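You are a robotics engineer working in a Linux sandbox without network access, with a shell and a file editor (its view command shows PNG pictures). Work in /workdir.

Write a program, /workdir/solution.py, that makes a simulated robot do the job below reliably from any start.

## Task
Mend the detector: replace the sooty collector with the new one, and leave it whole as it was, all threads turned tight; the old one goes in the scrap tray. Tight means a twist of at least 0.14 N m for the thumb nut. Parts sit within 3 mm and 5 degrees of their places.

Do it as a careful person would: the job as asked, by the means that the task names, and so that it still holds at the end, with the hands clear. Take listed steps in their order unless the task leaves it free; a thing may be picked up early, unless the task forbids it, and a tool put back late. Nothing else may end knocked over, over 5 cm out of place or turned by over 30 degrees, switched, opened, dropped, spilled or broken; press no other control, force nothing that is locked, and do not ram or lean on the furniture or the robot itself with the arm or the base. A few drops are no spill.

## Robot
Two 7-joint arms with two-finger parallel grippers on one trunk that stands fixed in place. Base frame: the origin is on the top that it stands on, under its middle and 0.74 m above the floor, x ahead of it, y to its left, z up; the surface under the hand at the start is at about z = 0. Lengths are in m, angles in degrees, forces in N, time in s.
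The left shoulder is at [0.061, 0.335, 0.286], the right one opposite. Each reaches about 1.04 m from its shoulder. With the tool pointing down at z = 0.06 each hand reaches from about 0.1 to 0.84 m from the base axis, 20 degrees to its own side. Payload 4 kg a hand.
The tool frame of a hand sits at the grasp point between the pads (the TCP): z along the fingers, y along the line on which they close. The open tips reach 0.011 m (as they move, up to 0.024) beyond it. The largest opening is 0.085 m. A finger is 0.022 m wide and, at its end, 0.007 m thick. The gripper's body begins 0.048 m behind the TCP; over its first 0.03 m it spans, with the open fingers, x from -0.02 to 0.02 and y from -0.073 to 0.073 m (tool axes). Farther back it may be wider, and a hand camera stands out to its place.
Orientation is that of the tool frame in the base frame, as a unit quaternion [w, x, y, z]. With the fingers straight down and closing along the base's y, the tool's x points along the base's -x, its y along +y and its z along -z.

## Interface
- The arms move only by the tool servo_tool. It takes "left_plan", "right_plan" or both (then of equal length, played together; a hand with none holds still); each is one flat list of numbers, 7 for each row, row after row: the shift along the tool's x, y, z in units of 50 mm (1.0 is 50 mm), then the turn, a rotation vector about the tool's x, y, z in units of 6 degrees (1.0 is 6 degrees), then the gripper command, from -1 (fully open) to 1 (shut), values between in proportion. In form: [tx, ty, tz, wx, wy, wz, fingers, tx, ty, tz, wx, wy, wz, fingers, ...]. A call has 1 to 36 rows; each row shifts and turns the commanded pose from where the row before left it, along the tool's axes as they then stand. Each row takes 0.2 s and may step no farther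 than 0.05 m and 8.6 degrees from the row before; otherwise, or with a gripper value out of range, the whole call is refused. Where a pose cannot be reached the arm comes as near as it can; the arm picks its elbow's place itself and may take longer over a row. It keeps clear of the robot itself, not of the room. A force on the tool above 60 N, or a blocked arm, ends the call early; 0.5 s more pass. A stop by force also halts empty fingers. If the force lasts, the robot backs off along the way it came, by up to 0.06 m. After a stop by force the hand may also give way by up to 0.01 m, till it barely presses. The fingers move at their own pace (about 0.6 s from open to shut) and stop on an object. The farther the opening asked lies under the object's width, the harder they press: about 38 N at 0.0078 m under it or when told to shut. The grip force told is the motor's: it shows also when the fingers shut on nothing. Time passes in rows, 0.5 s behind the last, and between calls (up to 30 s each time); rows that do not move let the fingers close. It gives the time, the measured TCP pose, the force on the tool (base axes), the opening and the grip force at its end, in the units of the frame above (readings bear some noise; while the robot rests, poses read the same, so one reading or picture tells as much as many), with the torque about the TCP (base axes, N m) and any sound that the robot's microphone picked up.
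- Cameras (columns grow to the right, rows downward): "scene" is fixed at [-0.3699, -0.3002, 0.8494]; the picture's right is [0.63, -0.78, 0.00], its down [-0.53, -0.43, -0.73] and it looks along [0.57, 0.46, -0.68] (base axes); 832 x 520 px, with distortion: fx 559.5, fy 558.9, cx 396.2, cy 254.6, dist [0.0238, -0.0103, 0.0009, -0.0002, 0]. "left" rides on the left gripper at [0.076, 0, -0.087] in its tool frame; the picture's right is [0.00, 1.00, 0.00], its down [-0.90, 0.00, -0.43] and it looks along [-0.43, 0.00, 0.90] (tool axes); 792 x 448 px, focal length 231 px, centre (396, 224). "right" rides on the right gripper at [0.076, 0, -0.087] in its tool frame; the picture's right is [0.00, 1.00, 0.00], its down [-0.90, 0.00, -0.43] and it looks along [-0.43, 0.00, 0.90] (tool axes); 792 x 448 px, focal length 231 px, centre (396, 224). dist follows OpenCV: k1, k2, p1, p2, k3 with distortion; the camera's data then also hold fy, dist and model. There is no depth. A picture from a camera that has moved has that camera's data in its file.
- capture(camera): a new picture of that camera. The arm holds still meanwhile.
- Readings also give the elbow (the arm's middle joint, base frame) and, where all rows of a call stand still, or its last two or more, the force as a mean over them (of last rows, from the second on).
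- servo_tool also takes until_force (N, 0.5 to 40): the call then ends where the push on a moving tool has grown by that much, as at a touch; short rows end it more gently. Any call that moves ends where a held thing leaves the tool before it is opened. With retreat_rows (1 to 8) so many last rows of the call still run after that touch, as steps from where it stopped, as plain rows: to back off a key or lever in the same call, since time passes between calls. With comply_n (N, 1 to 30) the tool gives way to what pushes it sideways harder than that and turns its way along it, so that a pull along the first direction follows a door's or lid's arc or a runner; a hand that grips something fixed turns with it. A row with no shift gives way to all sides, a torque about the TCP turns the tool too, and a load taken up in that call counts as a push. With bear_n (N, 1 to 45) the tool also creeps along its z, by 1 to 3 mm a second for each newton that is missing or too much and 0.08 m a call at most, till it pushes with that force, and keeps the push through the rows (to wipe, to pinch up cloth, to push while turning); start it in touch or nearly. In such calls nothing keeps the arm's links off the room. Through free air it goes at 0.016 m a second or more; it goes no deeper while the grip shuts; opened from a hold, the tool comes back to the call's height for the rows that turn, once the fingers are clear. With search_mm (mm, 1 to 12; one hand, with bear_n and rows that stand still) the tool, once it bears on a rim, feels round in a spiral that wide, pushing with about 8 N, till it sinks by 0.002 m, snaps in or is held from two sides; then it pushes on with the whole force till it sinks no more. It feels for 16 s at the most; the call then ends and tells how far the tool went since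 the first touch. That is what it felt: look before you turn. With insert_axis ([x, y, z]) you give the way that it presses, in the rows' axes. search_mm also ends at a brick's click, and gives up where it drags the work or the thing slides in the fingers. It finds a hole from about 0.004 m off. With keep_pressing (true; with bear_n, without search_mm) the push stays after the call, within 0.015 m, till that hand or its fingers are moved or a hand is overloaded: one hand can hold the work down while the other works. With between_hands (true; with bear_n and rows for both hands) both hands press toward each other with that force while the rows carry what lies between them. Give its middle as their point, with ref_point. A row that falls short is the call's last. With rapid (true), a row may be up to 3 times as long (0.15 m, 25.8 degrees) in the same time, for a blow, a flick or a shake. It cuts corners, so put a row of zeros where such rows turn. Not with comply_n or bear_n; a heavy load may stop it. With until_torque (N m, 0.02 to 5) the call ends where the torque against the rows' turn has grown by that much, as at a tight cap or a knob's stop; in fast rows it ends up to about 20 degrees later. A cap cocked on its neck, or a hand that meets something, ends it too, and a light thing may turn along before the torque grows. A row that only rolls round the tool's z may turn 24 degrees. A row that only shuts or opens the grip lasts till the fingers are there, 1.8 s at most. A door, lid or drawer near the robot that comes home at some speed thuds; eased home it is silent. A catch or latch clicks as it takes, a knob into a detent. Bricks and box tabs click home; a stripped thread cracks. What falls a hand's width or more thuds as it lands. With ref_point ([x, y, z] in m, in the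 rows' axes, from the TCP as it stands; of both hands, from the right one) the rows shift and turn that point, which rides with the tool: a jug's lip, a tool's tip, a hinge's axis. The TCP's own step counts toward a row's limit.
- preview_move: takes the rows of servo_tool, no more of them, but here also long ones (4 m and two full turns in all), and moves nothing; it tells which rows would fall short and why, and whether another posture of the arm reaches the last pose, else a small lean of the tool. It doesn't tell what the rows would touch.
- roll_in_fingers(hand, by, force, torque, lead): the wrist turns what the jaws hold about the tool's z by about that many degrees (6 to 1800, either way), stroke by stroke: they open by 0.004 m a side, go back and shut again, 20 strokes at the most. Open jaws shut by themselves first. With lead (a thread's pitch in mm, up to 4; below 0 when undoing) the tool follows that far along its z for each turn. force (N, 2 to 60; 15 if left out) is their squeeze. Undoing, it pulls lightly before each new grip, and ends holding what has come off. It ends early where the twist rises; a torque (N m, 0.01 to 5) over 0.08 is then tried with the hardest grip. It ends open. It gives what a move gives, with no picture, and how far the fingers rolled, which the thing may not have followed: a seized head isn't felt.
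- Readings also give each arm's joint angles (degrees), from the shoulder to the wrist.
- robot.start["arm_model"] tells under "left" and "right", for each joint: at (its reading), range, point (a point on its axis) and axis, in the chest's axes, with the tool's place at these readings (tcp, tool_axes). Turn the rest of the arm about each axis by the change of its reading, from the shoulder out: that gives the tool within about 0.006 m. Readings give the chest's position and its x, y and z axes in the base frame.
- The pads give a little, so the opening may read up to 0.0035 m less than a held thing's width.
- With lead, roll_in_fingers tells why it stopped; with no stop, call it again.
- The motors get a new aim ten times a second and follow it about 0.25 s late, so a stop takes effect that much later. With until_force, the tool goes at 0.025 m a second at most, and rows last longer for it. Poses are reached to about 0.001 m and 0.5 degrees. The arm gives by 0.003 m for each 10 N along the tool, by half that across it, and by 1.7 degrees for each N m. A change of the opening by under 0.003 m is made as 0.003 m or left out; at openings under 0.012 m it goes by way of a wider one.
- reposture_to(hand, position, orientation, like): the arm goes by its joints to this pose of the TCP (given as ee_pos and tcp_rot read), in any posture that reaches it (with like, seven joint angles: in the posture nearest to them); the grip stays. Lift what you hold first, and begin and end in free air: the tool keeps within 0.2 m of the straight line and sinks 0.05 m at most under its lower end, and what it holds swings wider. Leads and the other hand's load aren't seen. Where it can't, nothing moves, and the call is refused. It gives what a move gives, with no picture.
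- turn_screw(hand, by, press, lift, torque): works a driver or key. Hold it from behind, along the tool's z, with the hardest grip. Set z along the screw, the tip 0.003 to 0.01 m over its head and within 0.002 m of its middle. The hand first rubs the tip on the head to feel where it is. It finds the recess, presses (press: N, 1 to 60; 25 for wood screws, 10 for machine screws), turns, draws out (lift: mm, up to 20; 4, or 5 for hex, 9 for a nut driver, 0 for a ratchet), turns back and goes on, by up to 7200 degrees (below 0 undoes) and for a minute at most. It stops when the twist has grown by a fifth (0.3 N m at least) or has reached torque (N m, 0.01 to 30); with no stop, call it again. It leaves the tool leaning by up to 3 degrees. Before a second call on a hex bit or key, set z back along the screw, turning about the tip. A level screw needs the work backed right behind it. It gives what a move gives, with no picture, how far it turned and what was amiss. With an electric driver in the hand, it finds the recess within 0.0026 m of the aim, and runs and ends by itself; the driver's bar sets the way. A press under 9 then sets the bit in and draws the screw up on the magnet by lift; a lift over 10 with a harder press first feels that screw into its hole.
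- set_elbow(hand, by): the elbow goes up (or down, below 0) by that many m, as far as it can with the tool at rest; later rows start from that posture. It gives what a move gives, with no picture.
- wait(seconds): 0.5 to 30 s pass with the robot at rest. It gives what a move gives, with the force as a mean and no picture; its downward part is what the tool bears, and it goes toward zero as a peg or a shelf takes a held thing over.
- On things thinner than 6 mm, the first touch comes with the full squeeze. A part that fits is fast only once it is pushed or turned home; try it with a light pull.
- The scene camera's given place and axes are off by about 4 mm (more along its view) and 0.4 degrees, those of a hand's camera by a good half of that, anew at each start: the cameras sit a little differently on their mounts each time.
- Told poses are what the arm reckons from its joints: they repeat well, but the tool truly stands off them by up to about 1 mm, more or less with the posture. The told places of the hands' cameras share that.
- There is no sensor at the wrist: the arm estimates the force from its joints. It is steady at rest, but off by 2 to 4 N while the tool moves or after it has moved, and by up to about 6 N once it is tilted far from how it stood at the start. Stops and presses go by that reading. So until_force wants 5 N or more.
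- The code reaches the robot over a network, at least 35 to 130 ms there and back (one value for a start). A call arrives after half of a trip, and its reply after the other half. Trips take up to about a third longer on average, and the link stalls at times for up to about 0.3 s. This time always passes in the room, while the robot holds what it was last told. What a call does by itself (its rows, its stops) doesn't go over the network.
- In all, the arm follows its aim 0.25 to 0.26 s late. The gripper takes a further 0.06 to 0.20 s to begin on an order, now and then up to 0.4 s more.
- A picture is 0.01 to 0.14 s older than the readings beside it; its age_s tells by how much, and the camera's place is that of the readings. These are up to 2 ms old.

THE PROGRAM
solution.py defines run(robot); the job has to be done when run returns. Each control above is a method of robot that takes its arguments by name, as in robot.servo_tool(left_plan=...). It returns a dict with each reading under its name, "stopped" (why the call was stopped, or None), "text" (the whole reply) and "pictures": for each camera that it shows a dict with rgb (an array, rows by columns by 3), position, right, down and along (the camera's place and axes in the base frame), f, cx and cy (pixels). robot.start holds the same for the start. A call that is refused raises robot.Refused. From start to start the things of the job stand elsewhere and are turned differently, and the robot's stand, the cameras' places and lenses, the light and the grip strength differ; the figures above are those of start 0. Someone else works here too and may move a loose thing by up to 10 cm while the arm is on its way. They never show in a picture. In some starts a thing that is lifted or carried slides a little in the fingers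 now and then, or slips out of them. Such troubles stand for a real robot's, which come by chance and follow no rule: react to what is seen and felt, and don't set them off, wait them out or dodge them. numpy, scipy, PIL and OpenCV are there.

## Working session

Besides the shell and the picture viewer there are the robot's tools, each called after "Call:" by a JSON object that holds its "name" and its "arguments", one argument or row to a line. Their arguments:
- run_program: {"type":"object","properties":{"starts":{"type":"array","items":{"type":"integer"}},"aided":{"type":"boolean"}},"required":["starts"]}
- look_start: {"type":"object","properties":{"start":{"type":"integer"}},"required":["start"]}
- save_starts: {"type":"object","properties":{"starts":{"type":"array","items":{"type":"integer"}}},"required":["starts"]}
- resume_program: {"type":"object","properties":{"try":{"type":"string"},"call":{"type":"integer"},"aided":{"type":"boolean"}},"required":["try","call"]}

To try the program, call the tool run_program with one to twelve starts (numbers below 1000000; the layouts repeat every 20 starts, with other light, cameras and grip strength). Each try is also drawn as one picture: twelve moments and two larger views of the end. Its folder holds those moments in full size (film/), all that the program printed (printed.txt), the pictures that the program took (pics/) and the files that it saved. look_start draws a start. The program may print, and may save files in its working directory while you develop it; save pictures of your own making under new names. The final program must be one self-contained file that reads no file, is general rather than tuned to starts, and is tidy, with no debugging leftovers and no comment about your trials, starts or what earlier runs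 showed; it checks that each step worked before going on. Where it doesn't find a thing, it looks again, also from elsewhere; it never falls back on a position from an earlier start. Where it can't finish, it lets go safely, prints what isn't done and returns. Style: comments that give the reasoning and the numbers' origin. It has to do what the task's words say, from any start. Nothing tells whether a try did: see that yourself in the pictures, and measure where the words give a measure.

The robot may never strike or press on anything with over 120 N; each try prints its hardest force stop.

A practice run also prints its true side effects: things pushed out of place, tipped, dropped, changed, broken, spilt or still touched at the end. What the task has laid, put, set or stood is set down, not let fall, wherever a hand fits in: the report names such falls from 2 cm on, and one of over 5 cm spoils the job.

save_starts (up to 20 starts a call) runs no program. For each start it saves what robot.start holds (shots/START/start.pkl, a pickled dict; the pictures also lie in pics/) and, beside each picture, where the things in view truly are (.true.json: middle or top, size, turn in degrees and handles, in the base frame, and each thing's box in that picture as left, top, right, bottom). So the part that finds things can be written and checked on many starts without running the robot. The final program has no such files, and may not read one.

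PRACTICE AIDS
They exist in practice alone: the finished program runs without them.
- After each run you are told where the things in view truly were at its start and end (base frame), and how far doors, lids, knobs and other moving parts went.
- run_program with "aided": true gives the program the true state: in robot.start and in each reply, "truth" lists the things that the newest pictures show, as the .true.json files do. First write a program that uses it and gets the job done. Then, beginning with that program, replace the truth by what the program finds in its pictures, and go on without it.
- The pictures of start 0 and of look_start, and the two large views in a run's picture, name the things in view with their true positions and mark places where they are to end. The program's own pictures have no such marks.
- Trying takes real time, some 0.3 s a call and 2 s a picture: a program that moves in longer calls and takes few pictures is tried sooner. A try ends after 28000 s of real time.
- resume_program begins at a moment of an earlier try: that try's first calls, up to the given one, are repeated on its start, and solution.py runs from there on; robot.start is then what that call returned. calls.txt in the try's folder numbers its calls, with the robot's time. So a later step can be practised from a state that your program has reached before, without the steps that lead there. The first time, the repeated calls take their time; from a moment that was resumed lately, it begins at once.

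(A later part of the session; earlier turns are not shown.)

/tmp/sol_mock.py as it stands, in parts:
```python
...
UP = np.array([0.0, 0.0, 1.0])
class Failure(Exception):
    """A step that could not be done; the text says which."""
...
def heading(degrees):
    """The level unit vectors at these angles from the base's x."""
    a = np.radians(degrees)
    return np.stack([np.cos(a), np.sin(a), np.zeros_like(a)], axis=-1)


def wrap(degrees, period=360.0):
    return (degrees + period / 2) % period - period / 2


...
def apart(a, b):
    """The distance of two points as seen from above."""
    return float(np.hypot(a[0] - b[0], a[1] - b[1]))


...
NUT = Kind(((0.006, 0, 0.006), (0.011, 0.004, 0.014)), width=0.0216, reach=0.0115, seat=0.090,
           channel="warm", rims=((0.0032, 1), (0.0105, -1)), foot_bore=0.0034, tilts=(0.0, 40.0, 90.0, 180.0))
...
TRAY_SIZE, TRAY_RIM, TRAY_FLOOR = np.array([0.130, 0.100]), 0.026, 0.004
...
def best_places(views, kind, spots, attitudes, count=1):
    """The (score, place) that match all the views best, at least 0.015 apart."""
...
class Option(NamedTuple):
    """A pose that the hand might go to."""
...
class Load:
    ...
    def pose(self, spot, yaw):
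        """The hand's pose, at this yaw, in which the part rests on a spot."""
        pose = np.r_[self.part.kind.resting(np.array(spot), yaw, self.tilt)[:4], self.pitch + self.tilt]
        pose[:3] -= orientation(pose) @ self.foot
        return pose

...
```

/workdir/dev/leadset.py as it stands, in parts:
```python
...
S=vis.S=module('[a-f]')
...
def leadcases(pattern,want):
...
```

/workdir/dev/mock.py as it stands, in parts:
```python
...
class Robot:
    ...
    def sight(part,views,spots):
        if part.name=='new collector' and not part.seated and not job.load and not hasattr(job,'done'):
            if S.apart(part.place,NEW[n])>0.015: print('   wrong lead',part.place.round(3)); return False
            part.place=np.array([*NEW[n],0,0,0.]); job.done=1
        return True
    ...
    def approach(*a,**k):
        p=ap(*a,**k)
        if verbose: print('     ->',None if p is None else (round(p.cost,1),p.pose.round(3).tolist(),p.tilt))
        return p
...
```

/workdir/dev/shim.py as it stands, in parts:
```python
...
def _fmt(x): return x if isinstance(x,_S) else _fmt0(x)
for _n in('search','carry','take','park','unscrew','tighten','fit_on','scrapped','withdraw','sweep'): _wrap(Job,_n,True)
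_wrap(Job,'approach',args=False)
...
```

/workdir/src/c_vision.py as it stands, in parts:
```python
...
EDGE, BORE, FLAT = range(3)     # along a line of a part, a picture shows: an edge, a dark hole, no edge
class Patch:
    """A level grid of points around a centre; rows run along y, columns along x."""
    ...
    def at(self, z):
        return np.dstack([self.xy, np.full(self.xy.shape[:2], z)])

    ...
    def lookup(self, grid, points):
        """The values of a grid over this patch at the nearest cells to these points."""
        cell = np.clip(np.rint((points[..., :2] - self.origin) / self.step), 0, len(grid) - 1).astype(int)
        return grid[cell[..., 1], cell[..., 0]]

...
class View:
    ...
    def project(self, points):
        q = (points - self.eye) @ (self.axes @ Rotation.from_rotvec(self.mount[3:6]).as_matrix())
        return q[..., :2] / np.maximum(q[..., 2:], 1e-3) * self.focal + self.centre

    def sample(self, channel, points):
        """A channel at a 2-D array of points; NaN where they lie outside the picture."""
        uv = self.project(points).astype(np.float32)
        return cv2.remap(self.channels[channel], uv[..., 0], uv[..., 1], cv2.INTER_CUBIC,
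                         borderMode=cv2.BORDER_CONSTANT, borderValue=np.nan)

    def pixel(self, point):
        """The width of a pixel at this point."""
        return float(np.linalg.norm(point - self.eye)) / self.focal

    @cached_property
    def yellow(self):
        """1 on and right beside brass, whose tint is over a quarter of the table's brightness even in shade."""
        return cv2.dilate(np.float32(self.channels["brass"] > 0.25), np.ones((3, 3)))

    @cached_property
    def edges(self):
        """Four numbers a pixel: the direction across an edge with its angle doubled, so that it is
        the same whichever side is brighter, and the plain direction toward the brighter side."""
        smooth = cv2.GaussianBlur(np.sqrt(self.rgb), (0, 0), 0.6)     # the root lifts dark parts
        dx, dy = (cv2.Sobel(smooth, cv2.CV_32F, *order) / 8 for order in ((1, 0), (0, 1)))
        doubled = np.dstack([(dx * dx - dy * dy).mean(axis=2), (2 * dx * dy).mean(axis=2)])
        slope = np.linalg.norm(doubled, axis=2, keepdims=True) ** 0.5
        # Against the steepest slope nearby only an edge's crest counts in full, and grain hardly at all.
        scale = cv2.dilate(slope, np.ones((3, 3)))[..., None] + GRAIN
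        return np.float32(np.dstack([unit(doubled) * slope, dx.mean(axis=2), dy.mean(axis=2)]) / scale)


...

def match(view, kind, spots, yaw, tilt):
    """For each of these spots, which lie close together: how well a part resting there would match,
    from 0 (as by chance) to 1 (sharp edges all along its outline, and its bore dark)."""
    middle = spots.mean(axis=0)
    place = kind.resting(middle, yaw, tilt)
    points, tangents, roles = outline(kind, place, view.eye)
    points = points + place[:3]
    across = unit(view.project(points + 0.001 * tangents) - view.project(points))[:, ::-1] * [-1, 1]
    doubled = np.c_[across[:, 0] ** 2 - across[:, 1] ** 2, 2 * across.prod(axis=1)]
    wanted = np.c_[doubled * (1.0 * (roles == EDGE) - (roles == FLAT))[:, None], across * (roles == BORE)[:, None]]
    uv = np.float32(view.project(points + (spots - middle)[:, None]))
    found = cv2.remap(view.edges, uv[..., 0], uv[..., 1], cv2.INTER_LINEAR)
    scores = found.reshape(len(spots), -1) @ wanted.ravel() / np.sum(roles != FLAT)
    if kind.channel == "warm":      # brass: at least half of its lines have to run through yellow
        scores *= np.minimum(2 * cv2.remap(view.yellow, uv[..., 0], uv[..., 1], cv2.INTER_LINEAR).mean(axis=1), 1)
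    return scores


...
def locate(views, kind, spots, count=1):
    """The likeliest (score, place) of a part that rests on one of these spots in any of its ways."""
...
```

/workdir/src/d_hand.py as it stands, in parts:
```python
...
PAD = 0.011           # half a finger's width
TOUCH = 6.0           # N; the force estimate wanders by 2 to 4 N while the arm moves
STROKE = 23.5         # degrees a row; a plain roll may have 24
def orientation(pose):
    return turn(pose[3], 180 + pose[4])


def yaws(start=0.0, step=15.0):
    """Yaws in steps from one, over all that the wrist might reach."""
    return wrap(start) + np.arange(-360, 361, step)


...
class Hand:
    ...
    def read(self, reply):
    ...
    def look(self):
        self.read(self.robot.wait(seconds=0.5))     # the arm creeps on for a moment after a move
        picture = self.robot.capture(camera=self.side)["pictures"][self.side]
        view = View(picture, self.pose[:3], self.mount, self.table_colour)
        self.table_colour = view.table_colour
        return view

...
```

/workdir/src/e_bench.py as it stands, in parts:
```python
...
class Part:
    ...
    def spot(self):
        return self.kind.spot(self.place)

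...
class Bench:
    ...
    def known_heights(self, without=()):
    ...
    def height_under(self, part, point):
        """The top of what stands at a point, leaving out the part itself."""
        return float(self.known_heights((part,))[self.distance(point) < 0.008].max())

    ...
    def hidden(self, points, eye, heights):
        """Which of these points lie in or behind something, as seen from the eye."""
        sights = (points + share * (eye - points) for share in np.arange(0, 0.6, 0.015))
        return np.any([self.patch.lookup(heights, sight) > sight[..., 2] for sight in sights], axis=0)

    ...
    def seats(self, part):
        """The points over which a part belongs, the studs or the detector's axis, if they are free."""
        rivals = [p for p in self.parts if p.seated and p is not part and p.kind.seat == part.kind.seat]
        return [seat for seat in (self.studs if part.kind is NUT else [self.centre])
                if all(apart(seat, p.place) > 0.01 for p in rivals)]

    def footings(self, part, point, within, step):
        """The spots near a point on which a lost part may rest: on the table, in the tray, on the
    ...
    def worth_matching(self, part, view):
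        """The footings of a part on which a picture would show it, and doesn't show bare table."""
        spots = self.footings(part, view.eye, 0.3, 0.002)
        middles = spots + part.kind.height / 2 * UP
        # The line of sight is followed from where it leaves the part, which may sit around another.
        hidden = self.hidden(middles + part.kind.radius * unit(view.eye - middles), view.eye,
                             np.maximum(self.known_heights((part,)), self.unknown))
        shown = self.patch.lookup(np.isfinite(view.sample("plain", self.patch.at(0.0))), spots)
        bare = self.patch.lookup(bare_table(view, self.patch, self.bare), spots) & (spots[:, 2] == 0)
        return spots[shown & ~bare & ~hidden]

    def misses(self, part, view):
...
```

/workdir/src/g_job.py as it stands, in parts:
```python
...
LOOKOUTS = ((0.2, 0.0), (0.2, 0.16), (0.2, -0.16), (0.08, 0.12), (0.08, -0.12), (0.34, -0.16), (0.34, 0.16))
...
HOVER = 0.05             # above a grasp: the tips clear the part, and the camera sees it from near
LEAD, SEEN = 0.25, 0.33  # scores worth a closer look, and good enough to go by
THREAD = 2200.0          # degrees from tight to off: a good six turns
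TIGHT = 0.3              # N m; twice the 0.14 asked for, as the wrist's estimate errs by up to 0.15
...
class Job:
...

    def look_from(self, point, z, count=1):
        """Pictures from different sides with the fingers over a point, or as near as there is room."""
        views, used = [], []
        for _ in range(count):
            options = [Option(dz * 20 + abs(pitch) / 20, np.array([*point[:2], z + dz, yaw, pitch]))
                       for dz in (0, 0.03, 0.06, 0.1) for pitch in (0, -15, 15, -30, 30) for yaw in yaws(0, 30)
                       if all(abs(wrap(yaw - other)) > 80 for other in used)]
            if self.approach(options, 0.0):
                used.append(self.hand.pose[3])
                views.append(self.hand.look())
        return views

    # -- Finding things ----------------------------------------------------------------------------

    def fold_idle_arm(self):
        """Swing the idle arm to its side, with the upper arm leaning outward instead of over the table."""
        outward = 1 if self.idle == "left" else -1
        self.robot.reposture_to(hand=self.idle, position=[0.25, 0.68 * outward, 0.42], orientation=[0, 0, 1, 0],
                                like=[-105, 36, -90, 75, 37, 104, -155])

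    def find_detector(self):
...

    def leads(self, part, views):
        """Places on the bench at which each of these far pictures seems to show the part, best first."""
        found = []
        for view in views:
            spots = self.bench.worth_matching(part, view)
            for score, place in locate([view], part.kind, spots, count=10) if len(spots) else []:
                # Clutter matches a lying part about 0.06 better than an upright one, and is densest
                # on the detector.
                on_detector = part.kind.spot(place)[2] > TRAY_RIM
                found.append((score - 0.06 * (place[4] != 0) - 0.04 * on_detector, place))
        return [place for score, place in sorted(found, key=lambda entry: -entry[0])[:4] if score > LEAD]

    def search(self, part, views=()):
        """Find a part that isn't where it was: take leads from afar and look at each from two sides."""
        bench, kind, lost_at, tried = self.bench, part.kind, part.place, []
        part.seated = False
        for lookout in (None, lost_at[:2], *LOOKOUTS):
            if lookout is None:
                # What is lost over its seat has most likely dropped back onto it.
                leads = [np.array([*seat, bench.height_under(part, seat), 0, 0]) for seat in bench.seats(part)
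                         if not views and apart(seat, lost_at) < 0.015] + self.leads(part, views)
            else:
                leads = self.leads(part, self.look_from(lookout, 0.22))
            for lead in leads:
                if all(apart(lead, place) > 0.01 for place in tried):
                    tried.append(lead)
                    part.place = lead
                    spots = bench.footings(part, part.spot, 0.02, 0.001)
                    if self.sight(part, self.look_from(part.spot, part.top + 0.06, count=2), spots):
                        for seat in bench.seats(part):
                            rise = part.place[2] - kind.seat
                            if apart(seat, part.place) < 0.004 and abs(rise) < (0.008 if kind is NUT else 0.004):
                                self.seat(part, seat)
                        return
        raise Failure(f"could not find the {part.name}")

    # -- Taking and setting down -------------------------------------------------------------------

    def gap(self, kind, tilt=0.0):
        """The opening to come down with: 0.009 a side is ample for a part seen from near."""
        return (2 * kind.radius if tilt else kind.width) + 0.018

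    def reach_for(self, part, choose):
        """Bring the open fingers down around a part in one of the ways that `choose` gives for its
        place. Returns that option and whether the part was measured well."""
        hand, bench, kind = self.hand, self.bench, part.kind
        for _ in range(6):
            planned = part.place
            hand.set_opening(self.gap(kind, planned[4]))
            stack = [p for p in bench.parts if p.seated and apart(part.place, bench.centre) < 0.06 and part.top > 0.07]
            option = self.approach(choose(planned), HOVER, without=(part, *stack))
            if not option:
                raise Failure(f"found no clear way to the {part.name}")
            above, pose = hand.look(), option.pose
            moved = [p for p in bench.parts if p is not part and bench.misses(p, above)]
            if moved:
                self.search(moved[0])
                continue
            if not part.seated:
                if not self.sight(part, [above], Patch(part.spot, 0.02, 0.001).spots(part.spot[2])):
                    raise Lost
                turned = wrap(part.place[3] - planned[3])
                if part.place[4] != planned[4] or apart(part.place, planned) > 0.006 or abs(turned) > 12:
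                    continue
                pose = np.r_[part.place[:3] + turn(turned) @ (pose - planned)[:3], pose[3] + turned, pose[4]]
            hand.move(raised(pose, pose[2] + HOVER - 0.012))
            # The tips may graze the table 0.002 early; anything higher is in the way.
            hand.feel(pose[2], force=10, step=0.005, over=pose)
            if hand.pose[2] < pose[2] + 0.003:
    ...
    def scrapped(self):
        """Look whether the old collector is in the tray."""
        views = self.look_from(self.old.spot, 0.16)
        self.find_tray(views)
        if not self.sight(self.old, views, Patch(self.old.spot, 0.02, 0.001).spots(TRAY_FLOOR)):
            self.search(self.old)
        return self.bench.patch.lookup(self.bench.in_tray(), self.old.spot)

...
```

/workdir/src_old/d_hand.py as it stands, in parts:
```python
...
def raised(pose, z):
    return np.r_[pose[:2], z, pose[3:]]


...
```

View /tmp/a.png

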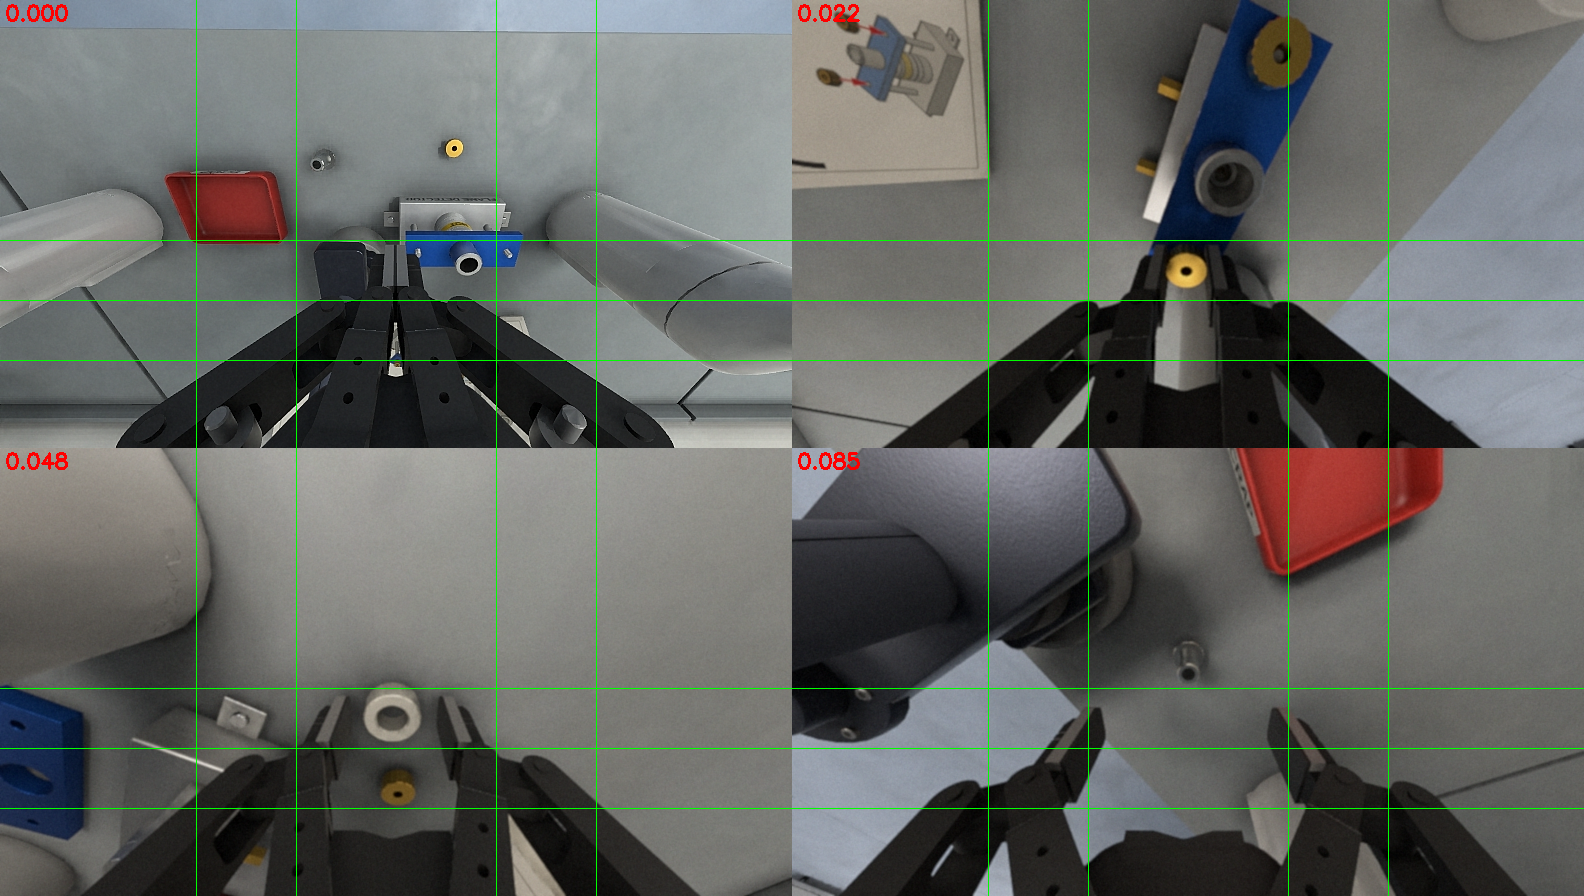

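```bash
cd /workdir && cp -r src /tmp/src_028 && python - <<'E'
import re
def sub(f,a,b):
    s=open(f).read(); assert s.count(a)==1,(f,a,s.count(a)); open(f,'w').write(s.replace(a,b))
V='src/c_vision.py'
sub(V,'''    def pixel(self, point):
''','''    def shows(self, points):
        """Whether these points fall in the picture and above the wedge that the gripper fills in it."""
        offsets = self.project(points) - self.centre
        wedge = 15 + 0.5 * np.maximum(np.abs(offsets[..., 0]) - 110, 0)
        return (np.abs(offsets) < self.centre).all(axis=-1) & (offsets[..., 1] < wedge)

    def pixel(self, point):
''')
sub(V,'''    @cached_property
    def edges(self):
''','''    @cached_property
    def detail(self):
        """1 on rims, glints and other fine detail; 0 where there are only grain and soft shadows."""
        root = np.sqrt(self.channels["grey"])
        fine = np.abs(cv2.GaussianBlur(root, (0, 0), 0.8) - cv2.GaussianBlur(root, (0, 0), 1.6))
        fine = cv2.GaussianBlur(fine, (0, 0), 1.0)
        return np.float32(np.clip((fine - 1.5 * np.median(fine[:220])) / 0.005, 0, 1))

    @cached_property
    def edges(self):
''')
sub(V,'''def match(view, kind, spots, yaw, tilt):
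    """For each of these spots, which lie close together: how well a part resting there would match,
    from 0 (as by chance) to 1 (sharp edges all along its outline, and its bore dark)."""
''','''def island(view, outlines):
    """For outlines of much the same shape, in pixels: 1 where the picture is full of detail inside
    and has none 7 pixels outside. Polished steel mirrors the table, so its edges alone are too faint."""
    ways, centres = heading(np.arange(0, 360, 15.0))[:, :2], outlines.mean(axis=1, keepdims=True)
    extent = ((outlines - centres)[len(outlines) // 2] @ ways.T).max(axis=0)

    def detail(margin, *shares):
        hull = ((extent + margin) / np.maximum(ways @ ways.T, 1e-6)).min(axis=1, keepdims=True) * ways
        uv = np.float32(centres + np.vstack([share * hull for share in shares]))
        return cv2.remap(view.detail, uv[..., 0], uv[..., 1], cv2.INTER_LINEAR).mean(axis=1)

    return (detail(0, 0.3, 0.65) * (1 - detail(7, 1.0))) ** 2


def match(view, kind, spots, yaw, tilt):
    """For each of these spots, which lie close together: how well a part resting there would match,
    from 0 (as by chance) to 1 (sharp edges all along its outline, and its bore dark), and up to
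    0.4 more if it stands out from plain surroundings."""
''')
sub(V,'''/ np.sum(roles != FLAT)
''','''/ np.sum(roles != FLAT) + 0.4 * island(view, uv)
''')
B='src/e_bench.py'
sub(B,'''        shown = self.patch.lookup(np.isfinite(view.sample("plain", self.patch.at(0.0))), spots)
''','')
sub(B,'''        return spots[shown & ~bare & ~hidden]
''','''        return spots[view.shows(middles) & ~bare & ~hidden]

    def concealed(self, part, poses):
        """For each pose of the hand, the share of a part that other things would hide from the camera."""
        eyes = np.array([pose[:3] + orientation(pose) @ CAMERA for pose in poses])
        points = part.spot + part.kind.radius * (UP + heading(np.arange(0, 360, 90.0)))
        return self.hidden(points, eyes[:, None], self.known_heights((part,))).mean(axis=1)
''')
sub(B,'np.arange(0, 0.6, 0.015)','np.arange(0, 0.75, 0.015)')
sub('src/d_hand.py','''TOUCH = 6.0 ''','''CAMERA = np.array([0.076, 0.0, -0.087])     # its place in the hand's frame
TOUCH = 6.0 ''')
G='src/g_job.py'
s=open(G).read()
a=s.index('    def look_from('); b=s.index('    # -- Finding things')
s=s[:a]+'''    def look_from(self, point, z, count=1, part=None):
        """Pictures from different sides with the fingers over a point, or as near as there is room;
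        if they are to show a part, from sides on which nothing is in the way."""
        poses = np.array([[*point[:2], z + dz, yaw, pitch] for dz in (0, 0.03, 0.06, 0.1)
                          for pitch in (0, -15, 15, -30, 30) for yaw in yaws(0, 30)])
        costs = 20 * (poses[:, 2] - z) + np.abs(poses[:, 4]) / 20
        costs += 6 * self.bench.concealed(part, poses) if part else 0
        views, unused = [], np.ones(len(poses), bool)
        for _ in range(count):
            if self.approach([Option(*entry) for entry in zip(costs[unused], poses[unused])], 0.0):
                unused &= np.abs(wrap(poses[:, 3] - self.hand.pose[3])) > 80
                views.append(self.hand.look())
        return views

'''+s[b:]
a=s.index('    def leads('); b=s.index('    # -- Taking and setting down')
s=s[:a]+'''    def leads(self, part, views):
        """The (score, place) at which each of these pictures, taken alone, seems to show the part."""
        found = []
        for view in views:
            spots = self.bench.worth_matching(part, view)
            for score, place in locate([view], part.kind, spots, count=4) if len(spots) else []:
                # Clutter matches a lying part more easily than an upright one, and is densest on the detector.
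                found.append((score - 0.03 * (place[4] != 0) - 0.06 * (part.kind.spot(place)[2] > TRAY_RIM), place))
        return [lead for lead in found if lead[0] > WEAK]

    def confirm(self, part, lead):
        """Look at a lead from two sides. Returns whether the part is there, and the pictures."""
        bench, kind = self.bench, part.kind
        part.place = lead
        views = self.look_from(part.spot, part.top + 0.06, 2, part)
        if not self.sight(part, views, bench.footings(part, part.spot, 0.025, 0.001)):
            return False, views
        for seat in bench.seats(part):
            if apart(seat, part.place) < 0.004 and abs(part.place[2] - kind.seat) < (0.008 if kind is NUT else 0.004):
                self.seat(part, seat)
        return True, views

    def search(self, part, views=()):
        """Find a part that isn't where it was. Strong leads are followed at once, weak ones after
        the whole table has been looked over."""
        bench, lookouts, tried = self.bench, [part.place[:2], *LOOKOUTS], []
        part.seated = False
        # What is lost over its seat has most likely dropped back onto it.
        leads = [(1.0, np.array([*seat, bench.height_under(part, seat), 0, 0])) for seat in bench.seats(part)
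                 if not views and apart(seat, part.place) < 0.015]
        while len(tried) < 12:
            # A place gets a second chance if a later picture points to it again.
            leads += [(score, place) for score, place in self.leads(part, views)
                      if sum(apart(place, other) < 0.015 for other in tried) < (2 if score > STRONG else 1)]
            score, best = max(leads, key=lambda lead: lead[0], default=(0.0, None))
            if score < STRONG and lookouts:
                views = self.look_from(lookouts.pop(0), 0.22)
            elif leads:
                tried.append(best)
                leads = [lead for lead in leads if apart(lead[1], best) >= 0.015]
                found, views = self.confirm(part, best)
                if found:
                    return
            else:
                break
        raise Failure(f"could not find the {part.name}")

'''+s[b:]
open(G,'w').write(s)
sub(G,'''LEAD, SEEN = 0.25, 0.33  # scores worth a closer look, and good enough to go by
''','''WEAK, STRONG = 0.25, 0.38     # scores of a single picture: clutter often has the first, seldom the second
SEEN = 0.35              # the score from near that is good enough to go by
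''')
sub(G,'''            option = self.approach(choose(planned), HOVER, without=(part, *stack))
''','''            options = choose(planned)
            if not part.seated:
                concealed = bench.concealed(part, [raised(o.pose, o.pose[2] + HOVER) for o in options])
                options = [o._replace(cost=o.cost + 3 * share) for o, share in zip(options, concealed)]
            option = self.approach(options, HOVER, without=(part, *stack))
''')
sub(G,'''            if not part.seated:
                if not self.sight(part, [above], Patch(part.spot, 0.02, 0.001).spots(part.spot[2])):
''','''            if not part.seated and bench.concealed(part, [hand.pose])[0] < 0.7:
                if not self.sight(part, [above], Patch(part.spot, 0.025, 0.001).spots(part.spot[2])):
''')
sub(G,'views = self.look_from(self.old.spot, 0.16)','views = self.look_from(self.old.spot, 0.16, part=self.old)')
E
sed -i "s/for _n in('search',/for _n in('confirm','search',/" dev/shim.py
cat dev/mock.py | head -80; ./build.sh dev/shim.py
```

```text
# planning-only mock: real survey pictures, ideal sensing afterwards
import sys,pickle,glob,time,traceback; sys.path.insert(0,'/workdir/dev')
from util import *
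import importlib.util
src=''.join(open(f).read() for f in sorted(glob.glob('/workdir/src/[a-g]_*.py')))
open('/tmp/sol_mock.py','w').write(src)
spec=importlib.util.spec_from_file_location('sol_mock','/tmp/sol_mock.py'); S=importlib.util.module_from_spec(spec); sys.modules['sol_mock']=S; spec.loader.exec_module(S)
from scipy.spatial.transform import Rotation as Rot
class Arm:
    def __init__(s,m,chest):
        s.at=np.radians(m['at']); s.P=np.array(m['point'])+chest; s.A=np.array(m['axis']); s.A/=np.linalg.norm(s.A,axis=1)[:,None]
        s.t=np.array(m['tcp'])+chest; s.R=Rot.from_matrix(np.array(m['tool_axes']).T).as_matrix(); s.lim=np.radians(m['range']); s.q=s.at.copy()
    def fk(s,q):
        R=np.eye(3); t=np.zeros(3); P=[];A=[]
        for i in range(7):
            P.append(R@s.P[i]+t); A.append(R@s.A[i])
            r=Rot.from_rotvec(s.A[i]*(q[i]-s.at[i])).as_matrix(); t=R@(s.P[i]-r@s.P[i])+t; R=R@r
        return R@s.t+t,R@s.R,np.array(P),np.array(A)
    def ik(s,q,p,R):
        q=q.copy(); q[2]*=0.7; free=[0,1,3,4,5,6]
        for it in range(25):
            t,r,P,A=s.fk(q); e=np.r_[p-t,0.3*Rot.from_matrix(R@r.T).as_rotvec()]
            if np.linalg.norm(e)<3e-4: break
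            J=np.vstack([np.cross(A,t-P).T,0.3*A.T])[:,free]
            dq=J.T@np.linalg.solve(J@J.T+1e-5*np.eye(6),e); dq*=min(1,0.3/max(abs(dq).max(),1e-9))
            q[free]+=dq; q=np.clip(q,s.lim[:,0],s.lim[:,1])
        return q,np.linalg.norm(e)<2e-3
class Robot:
    class Refused(Exception): pass
    def __init__(s,n,P):
        s.start=pickle.load(open(f'/workdir/shots/{n}/start.pkl','rb')); s.P=P; s.k=0; s.st={k:v for k,v in s.start.items()}
        s.arm={d:Arm(s.start['arm_model'][d],np.array(s.start['chest position'])) for d in('left','right')}
        s.pose={d:(np.array(s.start[d+'_ee_pos']),Rot.from_quat(np.roll(s.start[d+'_tcp_rot'],-1)).as_matrix()) for d in('left','right')}
        s.width=0.02; s.previews=0; s.bad=0; s.rows=0
    def _run(s,kw,commit):
        d='left' if 'left_plan' in kw else 'right'; rows=np.array(kw[d+'_plan']).reshape(-1,7); p,R=s.pose[d]; q=s.arm[d].q; ok=True
        if len(rows)>36: raise s.Refused('rows')
        for r in rows:
            if commit:
                assert np.linalg.norm(r[:3])<=1.0001,r
                assert np.linalg.norm(r[3:6])<=8.6/6 or (np.abs(r[[0,1,2,3,4]]).max()<1e-9 and abs(r[5])<=4.0001),r
            p=p+R@r[:3]*0.05; R=R@Rot.from_rotvec(r[3:6]*6,degrees=True).as_matrix()
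            if np.abs(r[:6]).max()>0: q,good=s.arm[d].ik(q,p,R); ok&=good
            if not ok and not commit: s.why=(p.round(3).tolist(),np.degrees(q).round().tolist()); break
        if commit:
            s.rows+=len(rows)+2.5
            if not ok: print('   !! fell short',p.round(3),np.degrees(q).round())
            s.pose[d]=(p,R); s.arm[d].q=q
            s.st.update({d+'_ee_pos':list(p),d+'_tcp_rot':list(np.roll(Rot.from_matrix(R).as_quat(),1)),d+'_joint angles':list(np.degrees(q)),d+'_opening':s.width if rows[-1,6]==1 else (1-rows[-1,6])*0.0425})
        return ok
    def servo_tool(s,**kw): s._run(kw,True); return dict(s.st,stopped=None,text='')
    def reposture_to(s,**kw): return dict(s.st,stopped=None,text='')
    def wait(s,seconds): return dict(s.st,stopped=None,text='')
    def preview_move(s,**kw):
        ok=s._run(kw,False); s.previews+=1; s.bad+=not ok; (print('      pv',s.why) if V and not ok else None); return {'text':'ok' if ok else 'would fall short'}
    def capture(s,camera):
        p=s.P[s.k] if s.k<len(s.P) else s.P[0]; s.k+=1; return {'pictures':{camera:p}}
def survey_pics(n):
    for run in sorted(glob.glob(f'/workdir/runs/*_start{n}'),reverse=True):
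        k=int(os.path.basename(run)[:3])
        if k>=18:
            P=pics(os.path.basename(run))
            if len(P)>=5: return P[:5]
        if k==16: P=pics(os.path.basename(run)); return [P[0]]+P[-4:]
def make(n,verbose=True):
    P=survey_pics(n)
    if P is None: return None,None
    r=Robot(n,P); job=S.Job(r)
    def sight(part,views,spots):
        if part.name=='new collector' and not part.seated and not job.load and not hasattr(job,'done'):
            if S.apart(part.place,NEW[n])>0.015: print('   wrong lead',part.place.round(3)); return False
            part.place=np.array([*NEW[n],0,0,0.]); job.done=1
        return True
    job.sight=sight
    return r,job
def play(n,verbose=True,alter=None):
    r,job=make(n)
    if job is None: return
    saved=S.fit,S.vanished; t0=time.time()
    ap=job.approach
1664 solution.py
```

```bash
cd /workdir && cat > /tmp/r4.py <<'E'
import sys; sys.path.insert(0,'/workdir/dev')
from leadset import *
import pickle,time
part=int(sys.argv[1])
def want(s,t):
    d=np.linalg.norm(np.array(t['centre'])-s['told'])
    if not(0<t['centre'][2]<0.04) or t['name']=='clamp plate' or not 0.11<d<0.42: return False
    return t.get('tilt',0)>20 or hash((s['n']*7919)%101)%(5 if t['name']=='new collector' else 12)==0
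R=[]
for i,(s,v,b,p,t) in enumerate(leadcases('02[348]*',want)):
    if i%2!=part: continue
    c=np.array(t['centre']); u=v.project(c)
    if not 100<u[0]<690: continue
    spots=b.worth_matching(p,v)
    if not len(spots): continue
    t0=time.time(); L=[(sc-0.03*(pl[4]!=0)-0.06*(p.kind.spot(pl)[2]>S.TRAY_RIM),pl) for sc,pl in S.locate([v],p.kind,spots,4)]; t1=time.time()
    d=[S.apart(p.kind.spot(pl),c) for sc,pl in L]
    tr=max([sc for (sc,pl),x in zip(L,d) if x<0.025],default=0); fa=max([sc for (sc,pl),x in zip(L,d) if x>=0.025],default=0)
    near=None; dist=np.linalg.norm(c-v.eye)
    if dist<0.25:
        sp=S.Patch(c,0.025,0.001).spots(0.004 if t['name'][0]=='s' else 0.0); near={}
        for tilt in p.kind.tilts:
            (sc,pl),=S.best_places([v],p.kind,sp,[(y,tilt) for y in (np.arange(0,360,10.) if tilt%180 else [0.])]); near[tilt]=round(sc,2)
    print(s['run'],s['n'],t['name'][:5],t.get('tilt',0),'d%.2f true %.2f false %.2f'%(dist,tr,fa),'*' if fa>tr else '',near or '','%.1fs'%(t1-t0),flush=True)
E
export OMP_NUM_THREADS=1; time (python /tmp/r4.py 0 >/tmp/o0 & python /tmp/r4.py 1 >/tmp/o1; wait); cat /tmp/o0 /tmp/o1 | sort -k3,3 -k4,4n -k5,5 | cut -c1-150
```

```text
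023_start10 626 detec 0 d0.14 true 0.62 false 0.00  {0.0: 0.91, 90.0: 0.35, 102.5: 0.46, 180.0: 0.53} 1.9s
028_start10 444 detec 0 d0.21 true 0.60 false 0.29  {0.0: 0.6, 90.0: 0.3, 102.5: 0.3, 180.0: 0.35} 2.9s
023_start10 444 detec 0 d0.22 true 0.73 false 0.39  {0.0: 0.78, 90.0: 0.45, 102.5: 0.42, 180.0: 0.35} 2.5s
024_start10 403 detec 0 d0.22 true 0.51 false 0.27  {0.0: 0.61, 90.0: 0.31, 102.5: 0.32, 180.0: 0.3} 2.6s
023_start19 282 detec 0 d0.25 true 0.63 false 0.26  {0.0: 0.59, 90.0: 0.34, 102.5: 0.32, 180.0: 0.28} 2.4s
023_start15 383 detec 0 d0.33 true 0.00 false 0.30 *  5.1s
023_start15 404 detec 0 d0.33 true 0.28 false 0.30 *  5.0s
024_start15 322 insul 0 d0.17 true 0.55 false 0.25  {0.0: 0.79, 90.0: 0.5} 0.8s
023_start2 221 insul 0 d0.18 true 0.91 false 0.27  {0.0: 1.04, 90.0: 0.5} 0.6s
023_start2 242 insul 0 d0.18 true 0.86 false 0.28  {0.0: 1.05, 90.0: 0.5} 0.5s
023_start2 262 insul 0 d0.18 true 0.87 false 0.28  {0.0: 1.06, 90.0: 0.48} 0.5s
023_start2 282 insul 0 d0.18 true 1.06 false 0.29  {0.0: 1.01, 90.0: 0.48} 0.5s
023_start2 302 insul 0 d0.18 true 1.03 false 0.28  {0.0: 1.1, 90.0: 0.5} 0.5s
023_start2 322 insul 0 d0.18 true 0.96 false 0.28  {0.0: 1.05, 90.0: 0.49} 0.5s
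023_start2 342 insul 0 d0.18 true 0.94 false 0.27  {0.0: 1.08, 90.0: 0.48} 0.5s
023_start2 362 insul 0 d0.18 true 0.93 false 0.29  {0.0: 1.06, 90.0: 0.47} 0.6s
023_start2 419 insul 180 d0.17 true 0.63 false 0.27  {0.0: 0.82, 90.0: 0.38} 0.7s
023_start2 424 insul 180 d0.17 true 0.86 false 0.25  {0.0: 0.93, 90.0: 0.42} 0.6s
023_start2 429 insul 180 d0.17 true 0.88 false 0.29  {0.0: 0.92, 90.0: 0.43} 0.5s
023_start2 450 insul 180 d0.18 true 0.89 false 0.30  {0.0: 1.02, 90.0: 0.49} 0.5s
023_start2 415 insul 180 d0.31 true 0.89 false 0.40   1.1s
023_start10 25 new c 0 d0.18 true 0.76 false 0.28  {0.0: 0.79, 98.5: 0.4, 180.0: 0.55} 1.8s
023_start10 664 new c 0 d0.17 true 0.68 false 0.35  {0.0: 0.68, 98.5: 0.47, 180.0: 0.53} 1.0s
023_start15 25 new c 0 d0.19 true 0.68 false 0.36  {0.0: 0.76, 98.5: 0.48, 180.0: 0.53} 0.8s
023_start19 244 new c 0 d0.27 true 0.82 false 0.32   2.0s
023_start19 25 new c 0 d0.19 true 0.59 false 0.30  {0.0: 0.63, 98.5: 0.41, 180.0: 0.49} 1.1s
023_start2 25 new c 0 d0.19 true 0.77 false 0.28  {0.0: 0.89, 98.5: 0.54, 180.0: 0.53} 1.2s
024_start10 25 new c 0 d0.18 true 0.81 false 0.26  {0.0: 0.82, 98.5: 0.42, 180.0: 0.54} 1.7s
024_start10 370 new c 0 d0.29 true 0.54 false 0.34   1.6s
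024_start10 471 new c 0 d0.17 true 0.68 false 0.32  {0.0: 0.68, 98.5: 0.4, 180.0: 0.56} 1.5s
024_start10 563 new c 0 d0.17 true 0.67 false 0.40  {0.0: 0.71, 98.5: 0.43, 180.0: 0.56} 1.6s
024_start15 25 new c 0 d0.19 true 0.70 false 0.37  {0.0: 0.82, 98.5: 0.5, 180.0: 0.53} 0.6s
024_start19 25 new c 0 d0.19 true 0.65 false 0.30  {0.0: 0.65, 98.5: 0.42, 180.0: 0.49} 1.0s
024_start2 25 new c 0 d0.19 true 0.80 false 0.24  {0.0: 0.93, 98.5: 0.53, 180.0: 0.52} 1.2s
028_start0 108 new c 0 d0.31 true 0.65 false 0.36   1.7s
028_start0 42 new c 0 d0.33 true 0.48 false 0.35   1.5s
028_start10 25 new c 0 d0.18 true 0.79 false 0.29  {0.0: 0.81, 98.5: 0.42, 180.0: 0.56} 1.6s
028_start10 404 new c 0 d0.25 true 0.42 false 0.34  {0.0: 0.47, 98.5: 0.33, 180.0: 0.33} 1.3s
028_start10 411 new c 0 d0.29 true 0.55 false 0.32   1.8s
028_start19 235 new c 0 d0.21 true 0.55 false 0.36  {0.0: 0.62, 98.5: 0.43, 180.0: 0.41} 1.5s
028_start19 25 new c 0 d0.19 true 0.53 false 0.28  {0.0: 0.63, 98.5: 0.41, 180.0: 0.49} 1.0s
028_start19 251 new c 0 d0.15 true 0.35 false 0.28  {0.0: 0.48, 98.5: 0.37, 180.0: 0.24} 1.2s
028_start19 336 new c 0 d0.34 true 0.65 false 0.34   1.5s
028_start0 143 new c 98 d0.21 true 0.51 false 0.27  {0.0: 0.51, 98.5: 0.54, 180.0: 0.38} 0.5s
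028_start1 25 new c 98 d0.19 true 0.50 false 0.28  {0.0: 0.3, 98.5: 0.52, 180.0: 0.32} 0.7s
028_start1 33 new c 98 d0.30 true 0.46 false 0.40   1.9s
028_start1 45 new c 98 d0.20 true 0.47 false 0.28  {0.0: 0.43, 98.5: 0.56, 180.0: 0.34} 1.1s
028_start1 49 new c 98 d0.19 true 0.41 false 0.36  {0.0: 0.41, 98.5: 0.52, 180.0: 0.37} 1.1s
028_start1 53 new c 98 d0.30 true 0.46 false 0.41   1.9s
028_start1 57 new c 98 d0.32 true 0.50 false 0.35   1.2s
028_start1 65 new c 98 d0.24 true 0.53 false 0.38  {0.0: 0.43, 98.5: 0.58, 180.0: 0.31} 0.5s
028_start1 81 new c 98 d0.31 true 0.49 false 0.44   1.5s
028_start1 85 new c 98 d0.33 true 0.45 false 0.44   2.0s
028_start1 89 new c 98 d0.21 true 0.44 false 0.35  {0.0: 0.39, 98.5: 0.51, 180.0: 0.36} 1.5s
028_start1 93 new c 98 d0.27 true 0.56 false 0.36   1.0s
023_start15 303 sooty 0 d0.18 true 0.65 false 0.25  {0.0: 0.79, 98.5: 0.36, 180.0: 0.52} 1.3s
024_start19 262 sooty 0 d0.27 true 0.98 false 0.30   1.7s
023_start15 362 sooty 0 d0.29 true 0.83 false 0.42   2.6s
023_start15 383 sooty 0 d0.29 true 0.90 false 0.37   2.2s
023_start15 404 sooty 0 d0.29 true 0.87 false 0.37   2.2s
023_start19 585 thumb 0 d0.14 true 0.55 false 0.00  {0.0: 0.62, 40.0: 0.46, 90.0: 0.43, 180.0: 0.5} 0.6s
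024_start19 362 thumb 0 d0.14 true 0.56 false 0.03  {0.0: 0.65, 40.0: 0.47, 90.0: 0.42, 180.0: 0.53} 0.6s
023_start19 727 thumb 0 d0.15 true 0.57 false 0.00  {0.0: 0.64, 40.0: 0.48, 90.0: 0.41, 180.0: 0.52} 0.6s
023_start2 221 thumb 0 d0.16 true 0.61 false 0.00  {0.0: 0.76, 40.0: 0.64, 90.0: 0.35, 180.0: 0.61} 1.2s
023_start2 242 thumb 0 d0.16 true 0.64 false 0.00  {0.0: 0.71, 40.0: 0.65, 90.0: 0.33, 180.0: 0.6} 1.1s
023_start2 262 thumb 0 d0.16 true 0.56 false 0.00  {0.0: 0.73, 40.0: 0.64, 90.0: 0.32, 180.0: 0.6} 1.0s
023_start2 282 thumb 0 d0.16 true 0.68 false 0.00  {0.0: 0.76, 40.0: 0.66, 90.0: 0.33, 180.0: 0.59} 1.1s
023_start2 302 thumb 0 d0.16 true 0.68 false 0.00  {0.0: 0.75, 40.0: 0.64, 90.0: 0.33, 180.0: 0.61} 1.1s
023_start2 322 thumb 0 d0.16 true 0.69 false 0.00  {0.0: 0.75, 40.0: 0.65, 90.0: 0.34, 180.0: 0.62} 1.1s
023_start2 342 thumb 0 d0.16 true 0.69 false 0.00  {0.0: 0.75, 40.0: 0.65, 90.0: 0.32, 180.0: 0.59} 1.2s
023_start2 362 thumb 0 d0.16 true 0.66 false 0.00  {0.0: 0.71, 40.0: 0.65, 90.0: 0.31, 180.0: 0.61} 1.1s
023_start2 424 thumb 0 d0.16 true 0.75 false 0.09  {0.0: 0.76, 40.0: 0.72, 90.0: 0.32, 180.0: 0.59} 1.0s
024_start15 322 thumb 0 d0.16 true 0.65 false 0.20  {0.0: 0.73, 40.0: 0.55, 90.0: 0.56, 180.0: 0.58} 1.8s
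024_start15 505 thumb 0 d0.17 true 0.71 false 0.27  {0.0: 0.71, 40.0: 0.66, 90.0: 0.34, 180.0: 0.53} 1.0s
028_start10 525 thumb 0 d0.17 true 0.80 false 0.37  {0.0: 0.8, 40.0: 0.77, 90.0: 0.53, 180.0: 0.64} 1.2s
024_start15 505 thumb 0 d0.18 true 0.78 false 0.27  {0.0: 0.83, 40.0: 0.69, 90.0: 0.55, 180.0: 0.66} 1.0s
024_start19 665 thumb 0 d0.18 true 0.74 false 0.13  {0.0: 0.84, 40.0: 0.71, 90.0: 0.51, 180.0: 0.65} 0.8s
023_start2 221 thumb 0 d0.20 true 0.60 false 0.00  {0.0: 0.69, 40.0: 0.55, 90.0: 0.46, 180.0: 0.53} 1.3s
023_start2 242 thumb 0 d0.20 true 0.71 false 0.06  {0.0: 0.71, 40.0: 0.6, 90.0: 0.55, 180.0: 0.57} 1.2s
023_start2 262 thumb 0 d0.20 true 0.57 false 0.04  {0.0: 0.61, 40.0: 0.6, 90.0: 0.47, 180.0: 0.58} 1.1s
023_start2 282 thumb 0 d0.20 true 0.56 false 0.00  {0.0: 0.64, 40.0: 0.55, 90.0: 0.49, 180.0: 0.58} 1.2s
023_start2 302 thumb 0 d0.20 true 0.67 false 0.04  {0.0: 0.69, 40.0: 0.57, 90.0: 0.5, 180.0: 0.56} 1.3s
023_start2 322 thumb 0 d0.20 true 0.66 false 0.00  {0.0: 0.71, 40.0: 0.56, 90.0: 0.5, 180.0: 0.55} 1.1s
023_start2 342 thumb 0 d0.20 true 0.61 false 0.04  {0.0: 0.62, 40.0: 0.53, 90.0: 0.48, 180.0: 0.52} 1.2s
023_start2 362 thumb 0 d0.20 true 0.70 false 0.06  {0.0: 0.71, 40.0: 0.59, 90.0: 0.5, 180.0: 0.55} 1.2s
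024_start10 403 thumb 0 d0.22 true 0.78 false 0.43  {0.0: 0.8, 40.0: 0.69, 90.0: 0.41, 180.0: 0.63} 2.3s
028_start10 444 thumb 0 d0.22 true 0.69 false 0.42  {0.0: 0.68, 40.0: 0.65, 90.0: 0.35, 180.0: 0.56} 2.3s
024_start10 363 thumb 0 d0.23 true 0.76 false 0.50  {0.0: 0.75, 40.0: 0.61, 90.0: 0.54, 180.0: 0.62} 2.0s
028_start10 404 thumb 0 d0.23 true 0.74 false 0.49  {0.0: 0.78, 40.0: 0.62, 90.0: 0.58, 180.0: 0.64} 1.9s
023_start10 444 thumb 0 d0.25 true 0.75 false 0.36  {0.0: 0.85, 40.0: 0.7, 90.0: 0.62, 180.0: 0.68} 1.9s
024_start15 424 thumb 0 d0.25 true 0.75 false 0.17  {0.0: 0.77, 40.0: 0.53, 90.0: 0.49, 180.0: 0.56} 1.2s
023_start19 282 thumb 0 d0.26 true 0.77 false 0.36   1.9s
028_start10 444 thumb 0 d0.26 true 0.82 false 0.42   2.3s
024_start10 403 thumb 0 d0.27 true 0.85 false 0.43   2.3s
024_start15 362 thumb 0 d0.27 true 0.87 false 0.34   1.7s
024_start19 201 thumb 0 d0.27 true 0.79 false 0.34   1.4s
023_start10 342 thumb 0 d0.29 true 0.79 false 0.37   2.3s
023_start10 626 thumb 0 d0.29 true 0.61 false 0.25   1.6s
023_start15 221 thumb 0 d0.29 true 0.98 false 0.40   2.3s
024_start15 362 thumb 0 d0.29 true 0.81 false 0.34   1.8s
024_start19 323 thumb 0 d0.30 true 0.83 false 0.40   1.9s
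023_start15 120 thumb 0 d0.31 true 0.28 false 0.08   1.6s
024_start19 323 thumb 0 d0.33 true 0.46 false 0.40   1.9s
028_start19 261 thumb 0 d0.35 true 0.82 false 0.33   2.4s
024_start19 645 thumb 90 d0.17 true 0.71 false 0.10  {0.0: 0.7, 40.0: 0.73, 90.0: 0.79, 180.0: 0.59} 0.7s
024_start19 576 thumb 180 d0.17 true 0.71 false 0.20  {0.0: 0.67, 40.0: 0.62, 90.0: 0.54, 180.0: 0.7} 1.3s
024_start19 581 thumb 180 d0.17 true 0.79 false 0.34  {0.0: 0.71, 40.0: 0.69, 90.0: 0.57, 180.0: 0.84} 1.3s
024_start19 603 thumb 180 d0.17 true 0.80 false 0.30  {0.0: 0.68, 40.0: 0.77, 90.0: 0.61, 180.0: 0.84} 1.1s
024_start19 625 thumb 180 d0.17 true 0.75 false 0.27  {0.0: 0.68, 40.0: 0.7, 90.0: 0.6, 180.0: 0.84} 1.2s
024_start19 572 thumb 180 d0.18 true 0.65 false 0.32  {0.0: 0.65, 40.0: 0.6, 90.0: 0.51, 180.0: 0.7} 0.6s
024_start19 594 thumb 180 d0.18 true 0.81 false 0.32  {0.0: 0.77, 40.0: 0.69, 90.0: 0.59, 180.0: 0.85} 0.6s
024_start19 598 thumb 180 d0.18 true 0.80 false 0.16  {0.0: 0.78, 40.0: 0.75, 90.0: 0.63, 180.0: 0.86} 1.0s
024_start19 616 thumb 180 d0.18 true 0.76 false 0.28  {0.0: 0.82, 40.0: 0.7, 90.0: 0.59, 180.0: 0.8} 0.7s
024_start19 620 thumb 180 d0.18 true 0.81 false 0.16  {0.0: 0.8, 40.0: 0.76, 90.0: 0.62, 180.0: 0.86} 1.1s
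024_start19 590 thumb 180 d0.31 true 0.86 false 0.41   1.9s
024_start19 612 thumb 180 d0.31 true 0.89 false 0.41   2.0s
024_start19 568 thumb 180 d0.32 true 0.89 false 0.39   1.9s
real	4m19.862s
user	8m29.838s
sys	0m3.116s
```

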